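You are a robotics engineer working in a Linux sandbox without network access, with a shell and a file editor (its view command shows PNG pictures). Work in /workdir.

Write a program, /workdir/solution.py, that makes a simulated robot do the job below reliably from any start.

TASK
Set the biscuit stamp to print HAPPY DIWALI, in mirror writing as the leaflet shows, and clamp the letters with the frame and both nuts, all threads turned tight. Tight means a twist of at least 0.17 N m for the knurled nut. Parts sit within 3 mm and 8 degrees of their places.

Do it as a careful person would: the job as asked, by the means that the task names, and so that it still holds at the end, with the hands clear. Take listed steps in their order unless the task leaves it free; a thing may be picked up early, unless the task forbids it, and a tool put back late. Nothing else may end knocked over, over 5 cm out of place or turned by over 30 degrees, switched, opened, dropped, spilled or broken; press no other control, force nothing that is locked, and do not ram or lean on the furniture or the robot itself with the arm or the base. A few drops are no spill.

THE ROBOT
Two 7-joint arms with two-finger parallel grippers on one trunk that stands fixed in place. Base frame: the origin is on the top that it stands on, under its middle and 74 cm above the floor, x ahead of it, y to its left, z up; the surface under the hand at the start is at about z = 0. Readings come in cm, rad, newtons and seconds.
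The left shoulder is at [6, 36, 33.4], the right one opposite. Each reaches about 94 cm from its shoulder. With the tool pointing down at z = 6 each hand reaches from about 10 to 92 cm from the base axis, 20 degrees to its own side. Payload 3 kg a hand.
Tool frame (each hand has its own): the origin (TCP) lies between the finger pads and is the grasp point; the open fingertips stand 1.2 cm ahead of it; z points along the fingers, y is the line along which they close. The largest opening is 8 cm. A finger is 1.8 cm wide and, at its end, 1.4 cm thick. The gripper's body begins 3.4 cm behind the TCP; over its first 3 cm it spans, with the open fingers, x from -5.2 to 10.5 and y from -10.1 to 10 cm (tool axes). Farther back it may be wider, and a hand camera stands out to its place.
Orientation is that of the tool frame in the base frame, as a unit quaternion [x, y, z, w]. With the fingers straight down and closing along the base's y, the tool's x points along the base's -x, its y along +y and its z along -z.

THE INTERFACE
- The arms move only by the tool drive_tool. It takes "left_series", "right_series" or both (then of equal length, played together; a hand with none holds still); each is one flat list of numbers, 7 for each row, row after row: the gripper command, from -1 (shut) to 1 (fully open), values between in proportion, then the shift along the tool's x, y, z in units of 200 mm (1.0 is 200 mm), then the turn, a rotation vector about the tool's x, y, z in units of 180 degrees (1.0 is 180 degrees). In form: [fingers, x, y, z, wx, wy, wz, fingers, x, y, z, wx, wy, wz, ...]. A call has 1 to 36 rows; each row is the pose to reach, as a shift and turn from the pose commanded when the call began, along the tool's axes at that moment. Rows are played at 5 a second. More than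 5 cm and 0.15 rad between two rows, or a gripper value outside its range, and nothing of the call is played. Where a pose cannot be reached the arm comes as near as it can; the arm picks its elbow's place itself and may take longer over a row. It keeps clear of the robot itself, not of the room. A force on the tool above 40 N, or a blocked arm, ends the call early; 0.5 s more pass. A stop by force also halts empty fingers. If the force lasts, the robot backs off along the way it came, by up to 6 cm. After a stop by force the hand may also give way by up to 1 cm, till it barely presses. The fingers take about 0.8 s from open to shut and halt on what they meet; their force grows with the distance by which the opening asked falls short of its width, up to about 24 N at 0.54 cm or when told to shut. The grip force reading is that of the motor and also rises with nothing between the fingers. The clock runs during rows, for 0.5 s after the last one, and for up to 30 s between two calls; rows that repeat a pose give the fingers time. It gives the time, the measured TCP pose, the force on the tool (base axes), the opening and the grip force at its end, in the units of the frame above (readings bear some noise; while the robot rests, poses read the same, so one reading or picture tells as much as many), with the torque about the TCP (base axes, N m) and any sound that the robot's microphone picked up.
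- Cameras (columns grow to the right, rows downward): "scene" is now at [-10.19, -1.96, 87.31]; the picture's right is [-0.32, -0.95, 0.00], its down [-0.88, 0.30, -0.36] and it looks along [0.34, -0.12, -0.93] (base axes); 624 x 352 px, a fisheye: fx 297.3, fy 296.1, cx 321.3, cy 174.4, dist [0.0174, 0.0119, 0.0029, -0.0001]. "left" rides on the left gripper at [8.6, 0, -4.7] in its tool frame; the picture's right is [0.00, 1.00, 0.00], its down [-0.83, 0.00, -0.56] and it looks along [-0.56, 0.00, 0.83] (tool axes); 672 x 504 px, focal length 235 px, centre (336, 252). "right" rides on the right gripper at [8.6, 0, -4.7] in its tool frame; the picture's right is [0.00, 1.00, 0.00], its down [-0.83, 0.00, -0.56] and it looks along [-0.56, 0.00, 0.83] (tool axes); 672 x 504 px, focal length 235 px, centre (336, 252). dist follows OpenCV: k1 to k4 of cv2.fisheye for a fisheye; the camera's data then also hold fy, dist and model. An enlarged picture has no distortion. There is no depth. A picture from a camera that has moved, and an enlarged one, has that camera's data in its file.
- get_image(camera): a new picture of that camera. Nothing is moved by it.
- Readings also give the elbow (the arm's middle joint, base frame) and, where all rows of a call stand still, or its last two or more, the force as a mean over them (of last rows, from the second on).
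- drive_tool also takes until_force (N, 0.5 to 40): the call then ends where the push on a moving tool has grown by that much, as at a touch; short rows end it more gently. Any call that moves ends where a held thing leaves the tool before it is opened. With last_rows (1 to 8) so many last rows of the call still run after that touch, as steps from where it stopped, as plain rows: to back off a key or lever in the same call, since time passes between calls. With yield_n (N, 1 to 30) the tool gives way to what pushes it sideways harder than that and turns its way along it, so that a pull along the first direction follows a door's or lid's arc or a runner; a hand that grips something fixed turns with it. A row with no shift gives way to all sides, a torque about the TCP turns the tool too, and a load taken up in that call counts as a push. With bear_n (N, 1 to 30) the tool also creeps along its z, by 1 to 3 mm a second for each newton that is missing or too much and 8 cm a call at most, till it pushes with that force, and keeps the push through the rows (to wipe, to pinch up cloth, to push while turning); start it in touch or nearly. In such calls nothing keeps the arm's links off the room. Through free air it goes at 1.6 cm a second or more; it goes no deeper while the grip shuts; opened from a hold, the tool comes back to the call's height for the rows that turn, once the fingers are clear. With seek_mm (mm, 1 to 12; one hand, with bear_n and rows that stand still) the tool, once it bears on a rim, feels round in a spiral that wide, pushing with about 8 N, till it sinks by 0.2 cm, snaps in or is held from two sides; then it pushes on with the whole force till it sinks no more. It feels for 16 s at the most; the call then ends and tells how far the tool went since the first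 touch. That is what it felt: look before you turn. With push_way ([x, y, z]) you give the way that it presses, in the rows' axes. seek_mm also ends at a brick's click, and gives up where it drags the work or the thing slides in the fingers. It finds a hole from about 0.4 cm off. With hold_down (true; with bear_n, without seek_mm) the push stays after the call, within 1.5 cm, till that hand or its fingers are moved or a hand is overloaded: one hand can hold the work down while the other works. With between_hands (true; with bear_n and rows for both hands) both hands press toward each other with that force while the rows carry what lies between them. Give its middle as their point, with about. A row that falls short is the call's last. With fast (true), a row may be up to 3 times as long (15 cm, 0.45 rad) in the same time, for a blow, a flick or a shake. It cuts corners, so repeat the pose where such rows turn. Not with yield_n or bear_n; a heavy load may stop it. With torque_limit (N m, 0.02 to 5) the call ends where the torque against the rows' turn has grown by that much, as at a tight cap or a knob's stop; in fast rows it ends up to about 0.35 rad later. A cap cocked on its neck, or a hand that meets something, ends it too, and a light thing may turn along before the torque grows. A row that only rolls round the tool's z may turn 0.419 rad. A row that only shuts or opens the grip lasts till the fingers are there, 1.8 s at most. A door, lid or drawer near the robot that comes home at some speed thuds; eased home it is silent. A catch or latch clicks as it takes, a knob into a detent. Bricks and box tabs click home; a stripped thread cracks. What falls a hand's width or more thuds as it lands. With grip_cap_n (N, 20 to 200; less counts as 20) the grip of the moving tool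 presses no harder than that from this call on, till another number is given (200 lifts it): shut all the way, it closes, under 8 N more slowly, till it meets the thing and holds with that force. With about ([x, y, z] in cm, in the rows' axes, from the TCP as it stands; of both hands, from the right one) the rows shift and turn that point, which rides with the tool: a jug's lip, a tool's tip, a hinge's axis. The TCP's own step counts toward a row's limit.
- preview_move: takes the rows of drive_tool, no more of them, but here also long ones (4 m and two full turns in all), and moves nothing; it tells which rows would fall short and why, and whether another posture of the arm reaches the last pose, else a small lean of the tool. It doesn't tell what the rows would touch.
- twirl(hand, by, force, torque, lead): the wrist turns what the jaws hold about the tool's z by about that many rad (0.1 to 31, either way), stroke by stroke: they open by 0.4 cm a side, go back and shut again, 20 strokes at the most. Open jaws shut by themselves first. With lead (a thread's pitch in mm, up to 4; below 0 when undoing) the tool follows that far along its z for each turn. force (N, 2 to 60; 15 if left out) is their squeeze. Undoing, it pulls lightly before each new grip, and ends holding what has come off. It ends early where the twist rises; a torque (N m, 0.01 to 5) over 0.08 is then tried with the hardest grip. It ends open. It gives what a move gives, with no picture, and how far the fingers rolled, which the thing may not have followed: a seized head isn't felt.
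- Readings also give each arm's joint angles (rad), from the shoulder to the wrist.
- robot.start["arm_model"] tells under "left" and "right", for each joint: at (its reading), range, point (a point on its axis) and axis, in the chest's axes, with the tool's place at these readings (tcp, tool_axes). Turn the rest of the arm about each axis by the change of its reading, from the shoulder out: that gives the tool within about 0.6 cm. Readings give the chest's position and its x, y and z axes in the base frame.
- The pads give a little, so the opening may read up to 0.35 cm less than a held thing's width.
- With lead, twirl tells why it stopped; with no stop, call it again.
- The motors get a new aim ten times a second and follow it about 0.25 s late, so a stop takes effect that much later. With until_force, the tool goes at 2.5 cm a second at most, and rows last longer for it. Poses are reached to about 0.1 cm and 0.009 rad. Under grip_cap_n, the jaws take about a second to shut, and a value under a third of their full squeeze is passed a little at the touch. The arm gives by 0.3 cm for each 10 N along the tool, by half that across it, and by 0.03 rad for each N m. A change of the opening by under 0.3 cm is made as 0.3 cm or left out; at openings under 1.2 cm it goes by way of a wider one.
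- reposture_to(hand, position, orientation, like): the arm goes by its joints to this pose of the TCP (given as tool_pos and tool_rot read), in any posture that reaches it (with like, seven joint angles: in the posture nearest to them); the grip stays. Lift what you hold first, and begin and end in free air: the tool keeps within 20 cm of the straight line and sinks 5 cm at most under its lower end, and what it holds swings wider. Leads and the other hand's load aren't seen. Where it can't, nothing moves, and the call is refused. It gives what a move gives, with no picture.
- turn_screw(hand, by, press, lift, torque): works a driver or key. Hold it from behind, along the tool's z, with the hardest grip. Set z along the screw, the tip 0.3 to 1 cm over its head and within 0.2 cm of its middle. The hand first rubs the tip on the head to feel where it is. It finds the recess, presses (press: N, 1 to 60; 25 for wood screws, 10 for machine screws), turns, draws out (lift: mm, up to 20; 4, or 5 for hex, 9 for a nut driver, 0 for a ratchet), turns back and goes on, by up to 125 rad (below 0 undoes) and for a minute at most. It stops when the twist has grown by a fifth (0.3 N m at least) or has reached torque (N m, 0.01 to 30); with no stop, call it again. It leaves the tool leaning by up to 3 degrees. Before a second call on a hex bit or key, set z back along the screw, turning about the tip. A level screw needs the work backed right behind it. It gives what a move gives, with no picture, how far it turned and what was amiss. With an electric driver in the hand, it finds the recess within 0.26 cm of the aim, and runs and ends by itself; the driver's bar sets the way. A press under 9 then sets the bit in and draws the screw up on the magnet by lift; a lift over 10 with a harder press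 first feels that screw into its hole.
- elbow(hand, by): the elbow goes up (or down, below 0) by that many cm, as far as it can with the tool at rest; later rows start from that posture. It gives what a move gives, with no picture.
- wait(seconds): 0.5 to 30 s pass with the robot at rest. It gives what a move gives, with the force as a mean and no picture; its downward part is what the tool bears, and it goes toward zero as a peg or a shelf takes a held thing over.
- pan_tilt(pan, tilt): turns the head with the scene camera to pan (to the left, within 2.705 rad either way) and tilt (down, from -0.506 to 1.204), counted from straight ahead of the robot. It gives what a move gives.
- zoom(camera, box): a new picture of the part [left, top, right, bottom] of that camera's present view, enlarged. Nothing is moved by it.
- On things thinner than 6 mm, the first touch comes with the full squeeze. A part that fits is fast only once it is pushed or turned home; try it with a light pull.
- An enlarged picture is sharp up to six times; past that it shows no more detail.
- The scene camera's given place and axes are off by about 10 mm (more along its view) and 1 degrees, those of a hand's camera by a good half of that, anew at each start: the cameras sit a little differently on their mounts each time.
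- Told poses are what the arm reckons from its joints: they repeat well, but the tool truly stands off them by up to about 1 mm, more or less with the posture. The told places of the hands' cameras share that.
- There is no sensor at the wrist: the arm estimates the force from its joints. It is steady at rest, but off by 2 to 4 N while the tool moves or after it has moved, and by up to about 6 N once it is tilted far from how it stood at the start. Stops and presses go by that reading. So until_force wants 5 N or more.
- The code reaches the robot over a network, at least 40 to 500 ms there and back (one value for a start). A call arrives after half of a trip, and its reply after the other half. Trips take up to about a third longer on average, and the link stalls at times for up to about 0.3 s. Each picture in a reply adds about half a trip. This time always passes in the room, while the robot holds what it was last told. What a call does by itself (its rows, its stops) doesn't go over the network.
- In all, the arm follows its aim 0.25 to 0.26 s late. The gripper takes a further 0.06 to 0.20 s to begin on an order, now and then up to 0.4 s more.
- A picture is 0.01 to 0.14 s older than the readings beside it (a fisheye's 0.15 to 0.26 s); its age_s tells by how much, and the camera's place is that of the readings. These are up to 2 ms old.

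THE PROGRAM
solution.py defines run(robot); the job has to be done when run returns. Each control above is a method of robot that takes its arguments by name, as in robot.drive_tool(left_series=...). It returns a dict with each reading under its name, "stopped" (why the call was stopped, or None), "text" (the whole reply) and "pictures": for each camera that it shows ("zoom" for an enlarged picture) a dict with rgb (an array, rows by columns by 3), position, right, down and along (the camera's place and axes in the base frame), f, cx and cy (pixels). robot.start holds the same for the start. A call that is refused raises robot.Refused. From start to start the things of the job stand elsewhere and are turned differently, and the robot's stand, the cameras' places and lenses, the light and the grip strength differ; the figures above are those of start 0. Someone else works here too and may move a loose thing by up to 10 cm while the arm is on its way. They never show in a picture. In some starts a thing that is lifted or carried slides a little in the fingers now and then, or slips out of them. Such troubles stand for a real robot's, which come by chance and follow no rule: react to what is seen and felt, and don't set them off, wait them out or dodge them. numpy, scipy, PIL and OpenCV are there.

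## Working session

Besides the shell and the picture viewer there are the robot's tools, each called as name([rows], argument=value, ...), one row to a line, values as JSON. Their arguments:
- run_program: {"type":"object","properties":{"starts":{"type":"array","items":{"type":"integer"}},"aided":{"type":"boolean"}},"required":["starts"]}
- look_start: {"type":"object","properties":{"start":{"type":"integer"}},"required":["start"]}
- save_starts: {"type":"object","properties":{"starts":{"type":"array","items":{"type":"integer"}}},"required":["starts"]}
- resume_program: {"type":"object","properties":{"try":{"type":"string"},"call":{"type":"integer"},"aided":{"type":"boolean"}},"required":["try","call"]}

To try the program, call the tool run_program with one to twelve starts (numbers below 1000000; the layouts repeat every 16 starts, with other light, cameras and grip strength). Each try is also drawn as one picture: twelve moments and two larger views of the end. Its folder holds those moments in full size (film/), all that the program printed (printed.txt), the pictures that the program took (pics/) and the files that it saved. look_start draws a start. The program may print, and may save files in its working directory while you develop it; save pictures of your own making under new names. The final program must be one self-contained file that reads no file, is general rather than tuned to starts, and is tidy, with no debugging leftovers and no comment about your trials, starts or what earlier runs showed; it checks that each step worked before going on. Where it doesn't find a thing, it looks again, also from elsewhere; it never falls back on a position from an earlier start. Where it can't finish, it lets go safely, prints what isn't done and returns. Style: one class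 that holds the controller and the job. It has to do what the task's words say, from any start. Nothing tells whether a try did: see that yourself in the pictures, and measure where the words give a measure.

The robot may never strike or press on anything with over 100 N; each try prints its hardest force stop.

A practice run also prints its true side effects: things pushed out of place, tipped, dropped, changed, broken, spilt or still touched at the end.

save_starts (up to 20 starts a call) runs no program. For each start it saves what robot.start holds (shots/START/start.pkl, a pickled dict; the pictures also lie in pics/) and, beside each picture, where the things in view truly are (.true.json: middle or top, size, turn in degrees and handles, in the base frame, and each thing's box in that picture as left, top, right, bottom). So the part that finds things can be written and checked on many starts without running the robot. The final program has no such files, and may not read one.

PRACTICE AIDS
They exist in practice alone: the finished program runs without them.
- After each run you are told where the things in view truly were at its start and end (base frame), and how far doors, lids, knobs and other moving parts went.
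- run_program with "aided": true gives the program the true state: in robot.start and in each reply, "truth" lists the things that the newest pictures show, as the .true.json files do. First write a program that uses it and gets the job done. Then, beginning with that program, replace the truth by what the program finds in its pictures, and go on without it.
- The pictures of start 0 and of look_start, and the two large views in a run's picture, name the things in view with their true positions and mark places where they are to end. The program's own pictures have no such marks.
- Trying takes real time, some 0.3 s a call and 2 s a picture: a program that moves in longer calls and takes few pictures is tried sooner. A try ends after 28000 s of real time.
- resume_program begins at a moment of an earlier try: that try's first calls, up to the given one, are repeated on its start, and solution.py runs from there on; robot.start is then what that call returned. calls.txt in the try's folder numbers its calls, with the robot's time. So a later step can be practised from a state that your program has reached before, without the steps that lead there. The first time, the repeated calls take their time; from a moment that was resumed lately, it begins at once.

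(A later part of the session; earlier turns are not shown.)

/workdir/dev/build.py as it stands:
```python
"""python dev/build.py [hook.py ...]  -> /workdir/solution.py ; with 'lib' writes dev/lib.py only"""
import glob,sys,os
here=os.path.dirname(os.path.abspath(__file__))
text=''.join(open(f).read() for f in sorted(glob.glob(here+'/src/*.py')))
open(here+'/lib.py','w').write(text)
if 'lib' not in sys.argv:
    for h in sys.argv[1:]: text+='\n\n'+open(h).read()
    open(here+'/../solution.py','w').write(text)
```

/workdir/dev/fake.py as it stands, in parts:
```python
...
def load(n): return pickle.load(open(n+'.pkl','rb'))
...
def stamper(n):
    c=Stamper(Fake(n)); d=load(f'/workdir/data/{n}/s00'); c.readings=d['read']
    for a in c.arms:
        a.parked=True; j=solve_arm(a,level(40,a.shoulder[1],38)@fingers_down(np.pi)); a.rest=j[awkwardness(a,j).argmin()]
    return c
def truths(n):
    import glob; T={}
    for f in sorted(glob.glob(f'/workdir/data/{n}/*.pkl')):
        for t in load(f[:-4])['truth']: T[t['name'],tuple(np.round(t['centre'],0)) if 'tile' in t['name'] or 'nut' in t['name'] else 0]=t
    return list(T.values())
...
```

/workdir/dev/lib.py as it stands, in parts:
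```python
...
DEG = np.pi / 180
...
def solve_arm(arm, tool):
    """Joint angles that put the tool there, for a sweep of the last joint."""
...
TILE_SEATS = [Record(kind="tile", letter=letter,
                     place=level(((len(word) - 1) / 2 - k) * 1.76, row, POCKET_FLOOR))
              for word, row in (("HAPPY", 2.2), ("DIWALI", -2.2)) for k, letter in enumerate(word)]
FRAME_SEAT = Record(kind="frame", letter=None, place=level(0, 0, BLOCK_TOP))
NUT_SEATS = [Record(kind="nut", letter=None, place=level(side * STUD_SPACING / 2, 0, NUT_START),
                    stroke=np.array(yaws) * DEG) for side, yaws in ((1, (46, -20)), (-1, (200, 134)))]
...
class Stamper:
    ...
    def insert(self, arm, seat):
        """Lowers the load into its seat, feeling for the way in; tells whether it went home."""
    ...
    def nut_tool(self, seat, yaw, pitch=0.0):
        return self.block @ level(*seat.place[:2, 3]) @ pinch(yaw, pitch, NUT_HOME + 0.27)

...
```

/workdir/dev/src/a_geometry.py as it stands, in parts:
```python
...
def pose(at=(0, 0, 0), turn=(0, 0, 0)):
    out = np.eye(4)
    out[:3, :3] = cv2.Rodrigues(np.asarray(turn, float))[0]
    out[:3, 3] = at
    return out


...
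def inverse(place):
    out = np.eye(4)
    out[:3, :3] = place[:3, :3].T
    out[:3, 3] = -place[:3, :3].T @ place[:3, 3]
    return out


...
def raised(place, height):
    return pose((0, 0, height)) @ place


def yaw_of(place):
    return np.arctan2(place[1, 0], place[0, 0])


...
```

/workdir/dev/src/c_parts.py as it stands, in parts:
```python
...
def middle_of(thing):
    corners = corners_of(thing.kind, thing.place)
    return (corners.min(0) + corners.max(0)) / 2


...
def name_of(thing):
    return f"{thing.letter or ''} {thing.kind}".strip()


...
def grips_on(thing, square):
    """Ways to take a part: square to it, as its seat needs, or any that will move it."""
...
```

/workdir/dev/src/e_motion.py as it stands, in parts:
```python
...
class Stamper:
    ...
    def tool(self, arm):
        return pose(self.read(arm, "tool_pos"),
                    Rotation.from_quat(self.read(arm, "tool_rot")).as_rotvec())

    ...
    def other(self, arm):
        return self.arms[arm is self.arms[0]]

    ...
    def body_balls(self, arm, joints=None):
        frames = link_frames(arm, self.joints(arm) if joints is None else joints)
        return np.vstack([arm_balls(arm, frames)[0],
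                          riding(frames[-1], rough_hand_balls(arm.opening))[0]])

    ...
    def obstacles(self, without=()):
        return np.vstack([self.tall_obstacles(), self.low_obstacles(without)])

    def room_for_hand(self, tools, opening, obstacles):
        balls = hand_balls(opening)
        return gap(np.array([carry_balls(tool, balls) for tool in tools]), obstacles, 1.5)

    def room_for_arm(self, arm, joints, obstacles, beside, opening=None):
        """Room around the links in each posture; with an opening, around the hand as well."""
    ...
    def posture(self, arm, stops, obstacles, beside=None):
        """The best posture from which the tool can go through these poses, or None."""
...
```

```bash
                    self.set_fingers(arm, max(arm.opening, self.width(arm) + RELEASE * (arm.opening == 0)))
                self.move(arm, raised(arm.aim, 6), step=1.0)
        for arm in self.arms:
            if arm.load:
                self.put_down(arm)
        for arm in self.arms:
            self.park(arm)

    def steps_left(self):
        """What is still to do, in the leaflet's order, as (description, action)."""
        def missing(seats):
            return [(f"placing the {name_of(seat)}", partial(self.fill, seat))
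                    for seat in seats if not among(seat, self.seated)]

        steps = [] if self.calibrated else [("finding the parts", self.prepare)]
        steps += missing(TILE_SEATS + [FRAME_SEAT] + NUT_SEATS)
        return steps + [("tightening a nut", partial(self.tighten, seat))
                        for seat in NUT_SEATS[::-1] if not among(seat, self.tight)]

    def work(self):
        self.rise()
        setbacks = 0
        while self.steps_left() and setbacks < 6:
            name, action = self.steps_left()[0]
            try:
                if setbacks:
                    self.clear_hands()
                    if self.calibrated:
                        self.survey()
                note("step", self, name)
                action()
                setbacks = 0
            except (RuntimeError, self.robot.Refused) as trouble:
                print(f"While {name}: {trouble}.")
                setbacks += 1
        self.clear_hands()
        left = [name for name, _ in self.steps_left()]
        print("Not done: " + ", ".join(left) + "." if left else "The stamp is set and clamped.")


def run(robot):
    Stamper(robot).work()
EOF
python - <<'EOF'
s=open('a_geometry.py').read()
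s=s.replace("from itertools import product","from functools import partial\nfrom itertools import product")
s+='''

def among(item, items):
    return any(item is other for other in items)
'''
open('a_geometry.py','w').write(s)
s=open('c_parts.py').read()
s=s.replace('''# The mirrored letters''','''# How far above its seat a part begins to be guided, and the shifts to try when it catches there.
ENTRY = {"tile": BLOCK_TOP - POCKET_FLOOR, "frame": 1.5, "nut": STUD_TIP - NUT_START}
SEARCH_OFFSETS = [[(0, 0), (0.09, 0), (-0.09, 0)],
                  [(0, 0.08), (0, -0.08), (0.18, 0), (-0.18, 0)],
                  [(0.1, 0.1), (-0.1, 0.1), (-0.1, -0.1), (0.1, -0.1), (0.28, 0), (-0.28, 0)]]
RELEASE = 0.7
TIGHT = 0.2

# The mirrored letters''')
open('c_parts.py','w').write(s)
s=open('e_motion.py').read()
s=s.replace("self.block = self.leaflet = None","self.calibrated = False\n        self.block = self.leaflet = None").replace("if not any(thing is left_out for left_out in without):","if not among(thing, without):")
open('e_motion.py','w').write(s)
s=open('f_perceive.py').read()
s=s.replace("self.seated.remove(seat)","self.seated = [other for other in self.seated if other is not seat]")
open('f_perceive.py','w').write(s)
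EOF
cd /workdir; cat > /tmp/t6.py <<'EOF'
import sys; sys.path.insert(0,'/workdir/dev')
from fake import *
import lib
def corrected(n):
    c=stamper(n); v=c.scene_view(); c.find_furnishings(v); seen=c.block
    B=[t for t in truths(n) if 'block' in t['name']][0]; c.block=level(*B['centre'][:2],0,B['yaw']*DEG)
    c.calibrate_head(v,seen); c.survey(); return c
if __name__=='__main__':
  for n in map(int,sys.argv[1:]):
    c=corrected(n); pickle.dump({k:v for k,v in vars(c).items() if k!='robot'},open(f'/tmp/state{n}.pkl','wb')); out=[]
    for seat in TILE_SEATS+[FRAME_SEAT]+NUT_SEATS:
        th=[t for t in c.things if (t.kind,t.letter)==(seat.kind,seat.letter)] or [t for t in c.things if (t.kind,t.letter)==(seat.kind,None)]
        t0=time.time()
        if not th: out.append(name_of(seat)+' MISSING'); c.seated.append(seat); continue
        p=th[0].letter==seat.letter and c.plan_pick(th,seat) or c.plan_pick(th,None); t=time.time()-t0
        if not p: out.append(f'{name_of(seat)} NOPLAN{middle_of(th[0])[:2].round()} {t:.0f}s'); c.things=[x for x in c.things if x is not th[0]]
        else:
            g=p.grip; pitch=np.degrees(np.arcsin(g.tool[2,0]))
            out.append(f"{seat.letter or seat.kind}:{p.arm.name[0]}{p.cost:.1f}"+(f' p{pitch:.0f}' if abs(pitch)>3 else '')+('' if p.direct else ' STAGE')+(f'@{middle_of(g.thing)[:2].round()}' if p.cost>4 or not p.direct else '')+(f' {t:.0f}s' if t>4 else ''))
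            c.things=[x for x in c.things if x is not g.thing]
        c.seated.append(seat)
    for seat in NUT_SEATS:
        p=c.plan_tightening(seat,NUT_SEATS[seat is NUT_SEATS[0]]); out.append('T:'+(f'{p.arm.name[0]}{p.cost:.1f}' if p else 'NONE'))
    print(n,np.array(c.dbg),[round(yaw_of(t.place)/DEG) for t in c.trays],' '.join(out),flush=True)
EOF
(python /tmp/t6.py 0 1 2 3 4 5 6 7 > /tmp/p1.txt 2>&1 &  sleep 2; python /tmp/t6.py 8 9 10 11 12 13 14 15 > /tmp/p2.txt 2>&1; wait); cat /tmp/p1.txt /tmp/p2.txt
```

```text
0 [0.33 0.84 0.61 0.97] [-89, -90] H:r1.6 p10 A:r0.6 P:r1.2 P:r0.7 Y:l0.6 D:r0.9 I:l1.4 W:l1.1 A:l2.6 p-10 L:l2.1 I:r3.4 p30 frame:l1.9 p18 nut:l0.9 nut:r1.2 T:r0.9 T:l1.0
1 [0.33 0.78 0.69 0.97] [-90, -91] H:r1.0 A:r0.6 P:r1.7 P:r2.3 Y:l0.7 D:r0.9 I:l0.5 W:r1.7 A:r4.9 p40@[54. 25.] L:l1.2 I:l3.0 p30 frame:l2.4 p-10 nut:l0.7 nut:l0.8 T:r1.1 T:l1.7
2 [0.33 0.83 0.67 0.94] [-89, -90] H:l1.9 A:l1.0 P:r0.6 P:r2.1 p-10 Y:r1.1 D:r1.0 p-10 STAGE@[33. 43.] I:r0.7 W:l1.9 STAGE@[ 25. -27.] A:l1.6 L:r1.8 STAGE@[ 40. -31.] I:r1.0 frame:r0.5 nut:l0.6 nut NOPLAN[ 30. -10.] 6s T:r1.3 T:l0.8
3 [0.34 0.85 0.68 0.98] [90, -90] H:r1.1 A:r0.6 P:r0.6 P:r1.2 Y:l0.8 D:l6.0 p40@[ 49. -15.] I:l0.6 W:r2.4 A tile MISSING L:r0.6 I:l0.8 p-10 STAGE@[46.  2.] frame:l0.8 p-10 nut:r0.9 nut:l1.8 p-10 T:r0.9 T:l1.4
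4 [0.34 0.83 0.64 0.94] [91, -90] H:l1.8 A:r0.6 P:r0.7 P:l0.7 Y:r1.1 D:l1.2 STAGE@[49. 14.] I:r0.8 W:l0.8 A:l1.6 L:l0.2 STAGE@[48.  9.] I:r3.4 p40 frame:r0.5 nut:l0.5 nut:r1.2 p10 T:r1.8 T:l1.3
5 [0.35 0.81 0.67 0.95] [87, -91] H:r1.2 A:r0.5 P:r1.1 P:l1.3 Y:l0.6 D:l3.4 p-20 I:l0.5 W:r0.9 A:r0.6 L:r1.0 I:r1.8 frame:l1.7 nut:l0.8 nut:l0.8 T:r1.0 T:l0.9
6 [0.35 0.83 0.68 0.98] [91, -90] H:l2.2 A:r1.2 P:r0.6 P:r1.8 p10 Y:r1.1 D:r1.3 I:r0.7 W:l0.6 A:l1.3 L:r0.6 I:r1.2 frame:l0.8 p-3 nut:r0.7 nut NOPLAN[ 48. -14.] 4s T:NONE T:l0.9
7 [0.35 0.82 0.76 0.94] [90, -90] H:r1.1 A:r0.7 P:l1.7 p-10 P:r2.7 p20 STAGE@[31. 45.] Y:l0.6 D:l0.5 I:r0.7 W:l5.3 p-30@[ 7. -7.] A:r0.7 L:r0.6 I:r4.6 p40@[28. 39.] frame:l0.6 nut:r0.8 nut:r0.8 T:r2.0 T:l1.5
8 [0.34 0.82 0.8  0.95] [-88, -90] H:r1.1 A:r0.5 P:r0.7 P:r0.6 Y:l0.7 D:l0.6 I:r0.6 W:l0.6 A:r0.6 L:r1.3 I:r0.2 STAGE@[ 48. -10.] frame:r2.0 p8 nut:l0.6 nut:r1.3 T:r0.9 T:l1.1
9 [0.35 0.79 0.76 0.97] [-90, -90] H:r1.1 A:r0.6 P:r1.1 P:l2.7 p20 Y:l0.6 D:r0.6 I:l1.7 p-10 W:l3.1 p-20 STAGE@[ 17. -34.] A:r1.8 L:l0.8 p-10 STAGE@[41.  8.] I:l2.7 p20 frame:l1.3 nut:l0.5 nut MISSING T:r1.5 T:l1.5
10 [0.34 0.82 0.7  0.98] [92, -90] H:l1.8 A:r1.4 P:r0.8 P:l2.2 p10 Y:r1.1 D:r0.9 I:r2.7 p10 W:l1.2 A:l1.6 L:r0.7 I:r4.9 p-30@[12. 25.] frame:l1.2 nut:l0.4 nut:l0.7 T:NONE T:l0.9
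11 [0.35 0.78 0.65 0.98] [-180, -90] H:r0.7 A:r0.7 P:r0.5 P:r0.6 Y:l0.7 D:l1.1 I:r0.6 W:r1.6 STAGE@[ 49. -11.] A:r1.7 L tile MISSING I:r0.7 frame:r0.5 nut:l0.6 nut:l2.7 p10 T:r1.0 T:NONE
12 [0.31 0.79 0.71 0.97] [90, -90] H:r1.0 A:l1.1 P:r1.1 P:r0.9 Y:l0.7 D:r1.8 p20 I:l1.6 p-10 W:r0.6 A:r0.6 L:r2.7 p-30 STAGE@[ 60. -31.] I:l3.6 p-30 STAGE@[10. -0.] frame:l0.8 p8 nut:r0.7 nut:l0.9 T:r0.9 T:l1.2
13 [0.35 0.83 0.72 0.96] [-90, -90] H:r1.2 A:l1.1 P:r0.6 P:r1.0 Y:l0.6 D:l0.3 STAGE@[44. 19.] I:r0.7 W:l9.1 STAGE@[ 20. -24.] A:r0.6 L:l2.4 p-20 STAGE@[ 17. -30.] I:l0.2 STAGE@[42. 10.] frame:l0.7 nut:l1.2 nut:l3.5 p20 T:r1.5 T:l1.4
14 [0.35 0.84 0.66 0.97] [90, -89] H:r1.0 A:r0.6 P:r0.9 P:r2.2 STAGE@[44. -2.] Y:l0.6 D:r1.5 I:r1.3 W:l0.7 A:r0.8 L:l1.3 I tile NOPLAN[15. 29.] 2s frame:r1.0 p-17 nut:l0.7 nut:r1.7 T:r1.7 T:l2.0
15 [0.31 0.81 0.54 0.96] [91, -90] H:l1.9 A:r0.8 P:r0.6 P:r1.2 Y:r1.1 D:r0.6 I:l0.6 W:r1.2 A:r1.7 p-10 L:r0.6 I:l2.6 STAGE@[48. 13.] frame:r0.5 nut:l0.6 nut:l0.6 T:NONE T:l0.8
```

```bash
cd /workdir; cat >> dev/fake.py <<'EOF'
def state(n):
    c=stamper(n); vars(c).update(pickle.load(open(f'/tmp/state{n}.pkl','rb'))); return c
EOF
cat > /tmp/t7.py <<'EOF'
import sys; sys.path.insert(0,'/workdir/dev')
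from fake import *
c=state(3); print([(name_of(t),middle_of(t)[:2].round()) for t in c.things if t.letter in('A',None)],[t['centre'] for t in truths(3) if ' a ' in t['name']])
for n in (6,11,15):
    c=state(n); c.things=[]; c.seated=TILE_SEATS+[FRAME_SEAT]+NUT_SEATS; ob=c.obstacles(); print(n,c.block[:2,3],yaw_of(c.block)/DEG,c.walls.ravel())
    for seat in NUT_SEATS:
        far=NUT_SEATS[seat is NUT_SEATS[0]]
        cage=c.nut_tool(far,np.arctan2(0,far.place[0,3]),-20*DEG); stops=[c.nut_tool(seat,y) for y in np.linspace(*seat.stroke,3)]
        for arm in c.arms:
            h=c.posture(c.other(arm),[raised(cage,6),cage],ob)
            alone=c.posture(arm,[raised(stops[0],6)]+stops,ob)
            print('  ',stops[0][:2,3],arm.name,'hold',h and (round(h.cost,1),h.joints),'alone',alone and (round(alone.cost,1),alone.joints), [solve_arm(arm,s)[:,6][[0,-1]] for s in stops[::2]] if not alone else '')
c=state(14); t=[t for t in c.things if t.letter=='I' and middle_of(t)[1]>20][0]; ob=c.obstacles([t]); print(middle_of(t),yaw_of(t.place)/DEG)
for g in grips_on(t,False):
    if abs(g.opening-g.width-1)<.01 and abs((inverse(g.held))[2,3])<9:
        above=raised(g.tool,2.5); stops=[above@pose((0,0,-3.5)),above,g.tool]
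        r=c.room_for_hand(stops,g.opening,ob).min()
        if r>0.1 and g.tool[2,3]<2.1:
            rm=[max(c.room_for_arm(a,solve_arm(a,g.tool),ob,c.body_balls(c.other(a),c.other(a).rest)),default=-9) if len(solve_arm(a,g.tool)) else -9 for a in c.arms]
            print(round(yaw_of(g.tool)/DEG),round(np.degrees(np.arcsin(g.tool[2,0]))),round(r,1),np.array(rm),end=' | ')
EOF
python /tmp/t7.py
```

```text
[('A tile', array([39., 18.])), ('nut', array([ 49., -34.])), ('nut', array([ 22., -37.])), ('frame', array([ 25., -19.]))] [[45.5, 31.3, 1.2], [38.8, 17.7, 1.6]]
6 [36.8  5.2] -89.9989079115994 [  1.07 -54.43  74.71  60.  ]
   [36.8 -2. ] left hold (np.float64(0.7), array([ 0.58,  0.63,  0.53,  1.84, -0.52,  1.13, -3.33])) alone (np.float64(1.2), array([-0.31,  0.64,  1.13,  2.36, -0.96,  0.72, -2.37])) 
   [36.8 -2. ] right hold (np.float64(1.0), array([ 0.95,  0.04, -0.24,  2.76,  1.2 ,  0.29, -2.01])) alone (np.float64(0.3), array([ 0.67,  0.19,  0.15,  2.54, -0.07,  0.41, -1.49])) 
   [36.8 12.4] left hold (np.float64(0.6), array([-0.29,  0.35,  0.97,  2.68, -0.14,  0.05, -0.81])) alone (np.float64(0.3), array([ 0.25,  0.05,  0.39,  2.76, -0.06,  0.33, -0.53])) 
   [36.8 12.4] right hold (np.float64(0.7), array([ 0.24,  0.47,  0.72,  2.18, -0.61,  1.  , -3.33])) alone (np.float64(1.3), array([-0.06,  0.89,  1.11,  2.05, -1.05,  0.93, -3.41])) 
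11 [36.8  -4.79] -89.96797623101135 [  1.07 -58.93  74.57  55.5 ]
   [ 36.8 -12. ] left hold (np.float64(0.7), array([ 0.25,  0.47,  0.71,  2.17, -0.6 ,  1.  , -3.33])) alone (np.float64(1.1), array([ 0.02,  0.76,  1.  ,  2.08, -0.9 ,  0.82, -2.33])) 
   [ 36.8 -12. ] right hold (np.float64(0.6), array([-0.3 ,  0.34,  0.99,  2.69, -0.09,  0.05, -0.85])) alone (np.float64(0.4), array([ 0.78,  0.05, -0.11,  2.76,  0.02,  0.33, -1.73])) 
   [36.8  2.4] left hold (np.float64(1.0), array([ 1.07,  0.05, -0.35,  2.75,  1.21,  0.3 , -2.01])) alone (np.float64(0.2), array([ 0.88,  0.19, -0.05,  2.55,  0.02,  0.41, -0.41])) 
   [36.8  2.4] right hold (np.float64(0.7), array([ 0.57,  0.62,  0.53,  1.85, -0.52,  1.12, -3.33])) alone (np.float64(1.4), array([-0.37,  0.77,  1.21,  2.34, -1.08,  0.83, -3.45])) 
15 [37.4  6.7] -91.9977844999951 [  1.07 -54.07  74.71  60.  ]
   [37.15 -0.5 ] left hold (np.float64(0.7), array([ 0.63,  0.66,  0.48,  1.76, -0.48,  1.16, -3.33])) alone (np.float64(1.3), array([-0.02,  0.36,  0.82,  2.44, -0.55,  0.52, -2.69])) 
   [37.15 -0.5 ] right hold (np.float64(1.0), array([ 1.04,  0.04, -0.38,  2.76,  1.15,  0.33, -2.05])) alone (np.float64(0.3), array([ 0.73,  0.22,  0.11,  2.49, -0.06,  0.43, -1.45])) 
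   [37.65 13.9 ] left hold (np.float64(0.5), array([-0.16,  0.34,  0.89,  2.65, -0.05,  0.04, -0.81])) alone (np.float64(0.3), array([ 0.61,  0.04, -0.  ,  2.77,  0.  ,  0.33, -0.65])) 
   [37.65 13.9 ] right hold (np.float64(0.8), array([ 0.11,  0.48,  0.82,  2.22, -0.68,  1.01, -3.33])) alone (np.float64(1.2), array([-0.04,  0.96,  1.14,  1.98, -1.09,  1.  , -3.37])) 
[15.44 29.24  1.2 ] 170.10665193180856
```

```bash
cd /workdir; ls; ls dev dev/src; wc -l dev/src/*.py; cat dev/build.py; cat dev/src/a_geometry.py dev/src/b_robot.py
```

```text
data
dev
pics
runs
shots
solution.py
start0
dev:
base.py
build.py
cal0.py
dims.py
exp1.py
exp2.py
exp3.py
exp4.py
exp5.py
exp6.py
exp7.py
fake.py
kin.py
lib.py
mont.py
ortho.py
src
vis.py

dev/src:
a_geometry.py
b_robot.py
c_parts.py
d_vision.py
e_motion.py
f_perceive.py
g_job.py
  139 dev/src/a_geometry.py
  137 dev/src/b_robot.py
  176 dev/src/c_parts.py
  277 dev/src/d_vision.py
  256 dev/src/e_motion.py
  315 dev/src/f_perceive.py
  364 dev/src/g_job.py
 1664 total
"""python dev/build.py [hook.py ...]  -> /workdir/solution.py ; with 'lib' writes dev/lib.py only"""
import glob,sys,os
here=os.path.dirname(os.path.abspath(__file__))
text=''.join(open(f).read() for f in sorted(glob.glob(here+'/src/*.py')))
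open(here+'/lib.py','w').write(text)
if 'lib' not in sys.argv:
    for h in sys.argv[1:]: text+='\n\n'+open(h).read()
    open(here+'/../solution.py','w').write(text)
"""Sets a biscuit stamp to print HAPPY DIWALI and clamps it with its frame and two nuts.

Lengths are in cm, angles in rad. A pose is a 4 x 4 matrix. A part is a convex prism,
given by its lower and its upper ring of corners.
"""
from functools import partial
from itertools import product
from types import SimpleNamespace as Record

import cv2
import numpy as np
from scipy.spatial.transform import Rotation

DEG = np.pi / 180
HANDS = ("left", "right")


def note(*what):
    pass


# ---------------------------------------------------------------- geometry

def pose(at=(0, 0, 0), turn=(0, 0, 0)):
    out = np.eye(4)
    out[:3, :3] = cv2.Rodrigues(np.asarray(turn, float))[0]
    out[:3, 3] = at
    return out


def level(x, y, z=0.0, yaw=0.0):
    return pose((x, y, z), (0, 0, yaw))


def inverse(place):
    out = np.eye(4)
    out[:3, :3] = place[:3, :3].T
    out[:3, 3] = -place[:3, :3].T @ place[:3, 3]
    return out


def carry(place, points):
    return np.asarray(points, float) @ place[:3, :3].T + place[:3, 3]


def raised(place, height):
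    return pose((0, 0, height)) @ place


def yaw_of(place):
    return np.arctan2(place[1, 0], place[0, 0])


def tilt_of(place):
    return np.arccos(np.clip(place[2, 2], -1, 1))


def turn_between(one, other):
    return Rotation.from_matrix(one[:3, :3].T @ other[:3, :3]).as_rotvec()


def apart(one, other):
    """Distance and angle between two poses."""
    return np.linalg.norm(one[:3, 3] - other[:3, 3]), np.linalg.norm(turn_between(one, other))


def fingers_down(yaw, pitch=0.0):
    """A tool that points down with its camera toward yaw; a positive pitch lifts the camera."""
    return level(0, 0, 0, yaw) @ pose(turn=(np.pi, 0, 0)) @ pose(turn=(0, pitch, 0))


def prism(outline, low, high):
    return np.stack([np.c_[outline, np.full(len(outline), z)] for z in (low, high)])


def slab(half_x, half_y, low, high, x=0.0, y=0.0):
    corners = np.array([(-1, -1), (1, -1), (1, 1), (-1, 1)]) * (half_x, half_y) + (x, y)
    return prism(corners, low, high)


def disc(radius, low, high, x=0.0, y=0.0, sides=24):
    angles = np.arange(sides) * 2 * np.pi / sides
    return prism(np.c_[x + radius * np.cos(angles), y + radius * np.sin(angles)], low, high)


def skin(part, step):
    """Points spread over the faces of a four-sided part."""
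    sides = part[0, 1] - part[0, 0], part[0, 3] - part[0, 0], part[1, 0] - part[0, 0]
    ticks = [np.linspace(0, 1, int(np.linalg.norm(side) / step) + 2) for side in sides]
    grid = np.array([p for p in product(*ticks) if min(p) == 0 or max(p) == 1])
    return part[0, 0] + grid @ np.array(sides)


def boxes(place, parts, rounding=0.0):
    """Obstacles, one row each: middle, axes, half sizes and the radius of the edges."""
    low = np.array([part.min((0, 1)) for part in parts])
    high = np.array([part.max((0, 1)) for part in parts])
    return np.c_[carry(place, (low + high) / 2), np.tile(place[:3, :3].ravel(), (len(parts), 1)),
                 np.maximum((high - low) / 2 - rounding, 0), np.full(len(parts), rounding)]


def ball_boxes(balls):
    return np.c_[balls[:, :3], np.tile(np.eye(3).ravel(), (len(balls), 1)),
                 np.zeros((len(balls), 3)), balls[:, 3]]


def gap(balls, obstacles, enough=3.0):
    """Room between each set of balls (..., n, xyzr) and the obstacles, up to enough."""
    flat = balls.reshape(-1, 4)
    room = np.full(len(flat), float(enough))
    axes = obstacles[:, 3:12].reshape(-1, 3, 3)
    extent = np.einsum("nij,nj->ni", abs(axes), obstacles[:, 12:15]) + obstacles[:, 15:] + enough
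    low, high = flat[:, :3] - flat[:, 3:], flat[:, :3] + flat[:, 3:]
    near = ((obstacles[:, :3] + extent > low.min(0)) & (obstacles[:, :3] - extent < high.max(0)))
    for k in np.flatnonzero(near.all(1)):
        beyond = abs((flat[:, :3] - obstacles[k, :3]) @ axes[k]) - obstacles[k, 12:15]
        outside = np.maximum(beyond, 0)
        distance = np.sqrt(np.einsum("ij,ij->i", outside, outside))
        inside = distance == 0
        distance[inside] = beyond[inside].max(1)
        room = np.minimum(room, distance - obstacles[k, 15] - flat[:, 3])
    return room.reshape(balls.shape[:-1]).min(-1)


def with_radius(points, radius):
    return np.c_[points, np.full(len(points), radius)]


def carry_balls(place, balls):
    return np.c_[carry(place, balls[:, :3]), balls[:, 3]]



def cheapest(plans):
    return min(filter(None, plans), key=lambda plan: plan.cost, default=None)


def among(item, items):
    return any(item is other for other in items)

# ---------------------------------------------------------------- the robot's build

UPPER_ARM = np.array([8.25, 0, 31.6])
FOREARM = np.array([-8.25, 0, 38.4])
WRIST = np.array([-8.8, 0, 20.7])
FINGERTIP = 1.2
FINGER_HALF_WIDTH = 0.9
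HAND_CAMERA = pose((8.6, 0, -4.7), (0, -34.1 * DEG, 0)) @ level(0, 0, 0, 90 * DEG)
HAND_PICTURE = np.array([672, 504])
HAND_FOCUS = 235

# Balls (x, y, z, radius) that cover the links: shoulder, upper arm, both halves of the
# forearm, wrist and flange.
LINK_BALLS = [np.array(balls, float) for balls in (
    [(0, -7, 0, 6.5), (0, 7, 0, 6.5), (0, 0, 0, 6.5), (0, -2.5, -7, 6.3), (0, 0, -14, 6)],
    [(0, 0, 8, 6.5), (0, 0, 14, 6), (0, 0, 20, 6), (3, 1.5, 26, 6.3), (8.25, -5.3, 31.6, 6.3),
     (8.25, 5.3, 31.6, 6.3), (8.25, 0, 31.6, 6.3)],
    [(-5, -1.5, 5.5, 6.3), (-8.25, 0, 11, 6), (-8.25, 0, 16, 5.8)],
    [(0, 3.5, -19, 4.5), (0, 7, -14, 3.5), (0, 8.5, -9.5, 3.5), (0, 8.5, -5, 4), (0, 8, 0, 5.2),
     (0, 4, 0, 5.2)],
    [(0, 0, 0, 5.5), (-4.4, 0, 0, 5), (-8.8, 0, -3.5, 5), (-8.8, 0, 2, 4.8)],
    [(0, 0, -13, 4.7), (0, -6, -12.5, 3), (0, 6, -12.5, 3)])]
ARM_FOOT = [slab(7, 7, 0, 14), slab(9, 9.5, -2, 3, x=-6.5), slab(5, 6.5, 0, 12, x=-9)]
MAST = [slab(2.2, 2.2, 0, 45, x=-1), slab(9, 5, 40, 95, x=-7), slab(8.5, 3, 9.3, 11.7, x=-1.5)]
MAST_FOOT = [slab(5, 5, -5, 10)]
HAND_BODY = [slab(2.2, 10.1, -5.5, -3.6), slab(3.2, 10.2, -10, -5.5),
             slab(4.25, 2.4, -7.5, -3.6, x=6.25), slab(1.1, 3, -8.5, -4.5, x=-4.1)]


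def finger_parts(opening):
    parts = []
    for side in (1, -1):
        shank = slab(1.0, 0.7, -3.6, -0.9, y=side * (opening / 2 + 1.0))
        shank[0, :, 1] += side * 1.0
        parts += [slab(FINGER_HALF_WIDTH, 0.7, -0.9, FINGERTIP, y=side * (opening / 2 + 0.7)),
                  shank]
    return parts


BODY_BALLS = with_radius(np.vstack([skin(part, 1.8) for part in HAND_BODY]), 0.4)
FINGER_BALLS = with_radius(np.vstack([skin(part, step) for part, step in
                                      zip(finger_parts(0)[:2], (0.4, 1.1))]), 0.0)


def hand_balls(opening):
    finger = FINGER_BALLS + (0, opening / 2, 0, 0)
    return np.vstack([finger, finger * (1, -1, 1, 1), BODY_BALLS])


def rough_hand_balls(opening):
    y = opening / 2
    return np.array([(0, k * 3.5, -6.8, 3.7) for k in range(-2, 3)] + [
        (5.5, 0, -5.5, 2.8), (8.4, 0, -5.5, 3.0), (-3.5, 0, -6.5, 2.5), (0, y + 0.7, 0.1, 1.4),
        (0, -y - 0.7, 0.1, 1.4), (0, y + 1.5, -2.3, 1.3), (0, -y - 1.5, -2.3, 1.3)])


def spin(axis, angles):
    """Rotation matrices about y (axis 1) or z (axis 2)."""
    i, j = (axis + 1) % 3, (axis + 2) % 3
    out = np.zeros(np.shape(angles) + (3, 3))
    out[..., axis, axis] = 1
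    out[..., i, i] = out[..., j, j] = np.cos(angles)
    out[..., j, i] = np.sin(angles)
    out[..., i, j] = -out[..., j, i]
    return out


def link_frames(arm, joints):
    """Axes and origin of each link in LINK_BALLS, for rows of joint angles."""
    q = (np.atleast_2d(joints) * arm.signs).T
    turret = spin(2, q[0])
    upper = turret @ spin(1, q[1]) @ spin(2, q[2])
    fore = upper @ spin(1, q[3])
    roll = fore @ spin(2, q[4])
    bend = roll @ spin(1, q[5])
    shoulder = np.tile(arm.shoulder, (q.shape[1], 1))
    elbow = shoulder + upper @ UPPER_ARM
    wrist = elbow + fore @ FOREARM
    return [(turret, shoulder), (upper, shoulder), (fore, elbow), (roll, wrist), (bend, wrist),
            (bend @ spin(2, q[6]), wrist + bend @ WRIST)]


def riding(frame, balls):
    axes, origin = frame
    points = balls[:, :3] @ axes.transpose(0, 2, 1) + origin[:, None]
    return np.concatenate([points, np.broadcast_to(balls[:, 3:], points.shape[:2] + (1,))], 2)


def arm_balls(arm, frames, links=range(6)):
    return np.concatenate([riding(frames[k], LINK_BALLS[k] * (1, arm.signs[0], 1, 1))
                           for k in links], 1)


def solve_arm(arm, tool):
    """Joint angles that put the tool there, for a sweep of the last joint."""
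    q7 = np.arange(*arm.limits[6], 0.04) * arm.signs[6]
    bend = tool[:3, :3] @ spin(2, -q7)
    span = np.einsum("nji,nj->ni", bend, tool[:3, 3] - bend @ WRIST - arm.shoulder)
    upper, fore = np.linalg.norm(UPPER_ARM), np.linalg.norm(FOREARM)
    straight = np.arctan2(UPPER_ARM[0], UPPER_ARM[2]) - np.arctan2(FOREARM[0], FOREARM[2])
    with np.errstate(invalid="ignore"):
        q4 = straight + np.arccos(((span ** 2).sum(1) - upper ** 2 - fore ** 2) / (2 * upper * fore))
        along = (spin(1, -q4) @ UPPER_ARM + FOREARM)
        swing = np.arccos(along[:, 2] / np.hypot(span[:, 0], span[:, 2]))
    found = []
    for side in (1, -1):
        q6 = np.arctan2(-span[:, 0], span[:, 2]) + side * swing
        seen = np.einsum("nij,nj->ni", spin(1, q6), span) * np.sign(along[:, :1])
        q5 = np.arctan2(-seen[:, 1], seen[:, 0])
        m = bend @ spin(1, -q6) @ spin(2, -q5) @ spin(1, -q4)
        for s in (1, -1):
            found.append(np.c_[np.arctan2(s * m[:, 1, 2], s * m[:, 0, 2]),
                               s * np.arccos(np.clip(m[:, 2, 2], -1, 1)),
                               np.arctan2(s * m[:, 2, 1], -s * m[:, 2, 0]), q4, q5, q6, q7])
    joints = np.vstack(found) * arm.signs
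    joints = joints[np.isfinite(joints).all(1)]
    joints = (joints - arm.limits[:, 0]) % (2 * np.pi) + arm.limits[:, 0]
    return joints[limit_room(arm, joints) > 0.03]


def limit_room(arm, joints):
    return np.minimum(joints - arm.limits[:, 0], arm.limits[:, 1] - joints).min(-1)


def tool_of(arm, joints):
    axes, origin = link_frames(arm, joints)[-1]
    out = pose(origin[0])
    out[:3, :3] = axes[0]
    return out


def awkwardness(arm, joints):
    """Low for a posture with the elbow up and every joint well inside its range."""
    tight = np.maximum(0.35 - limit_room(arm, joints), 0)
    return 0.25 * (joints[..., 2] ** 2 + joints[..., 4] ** 2) + 25 * tight ** 2
```

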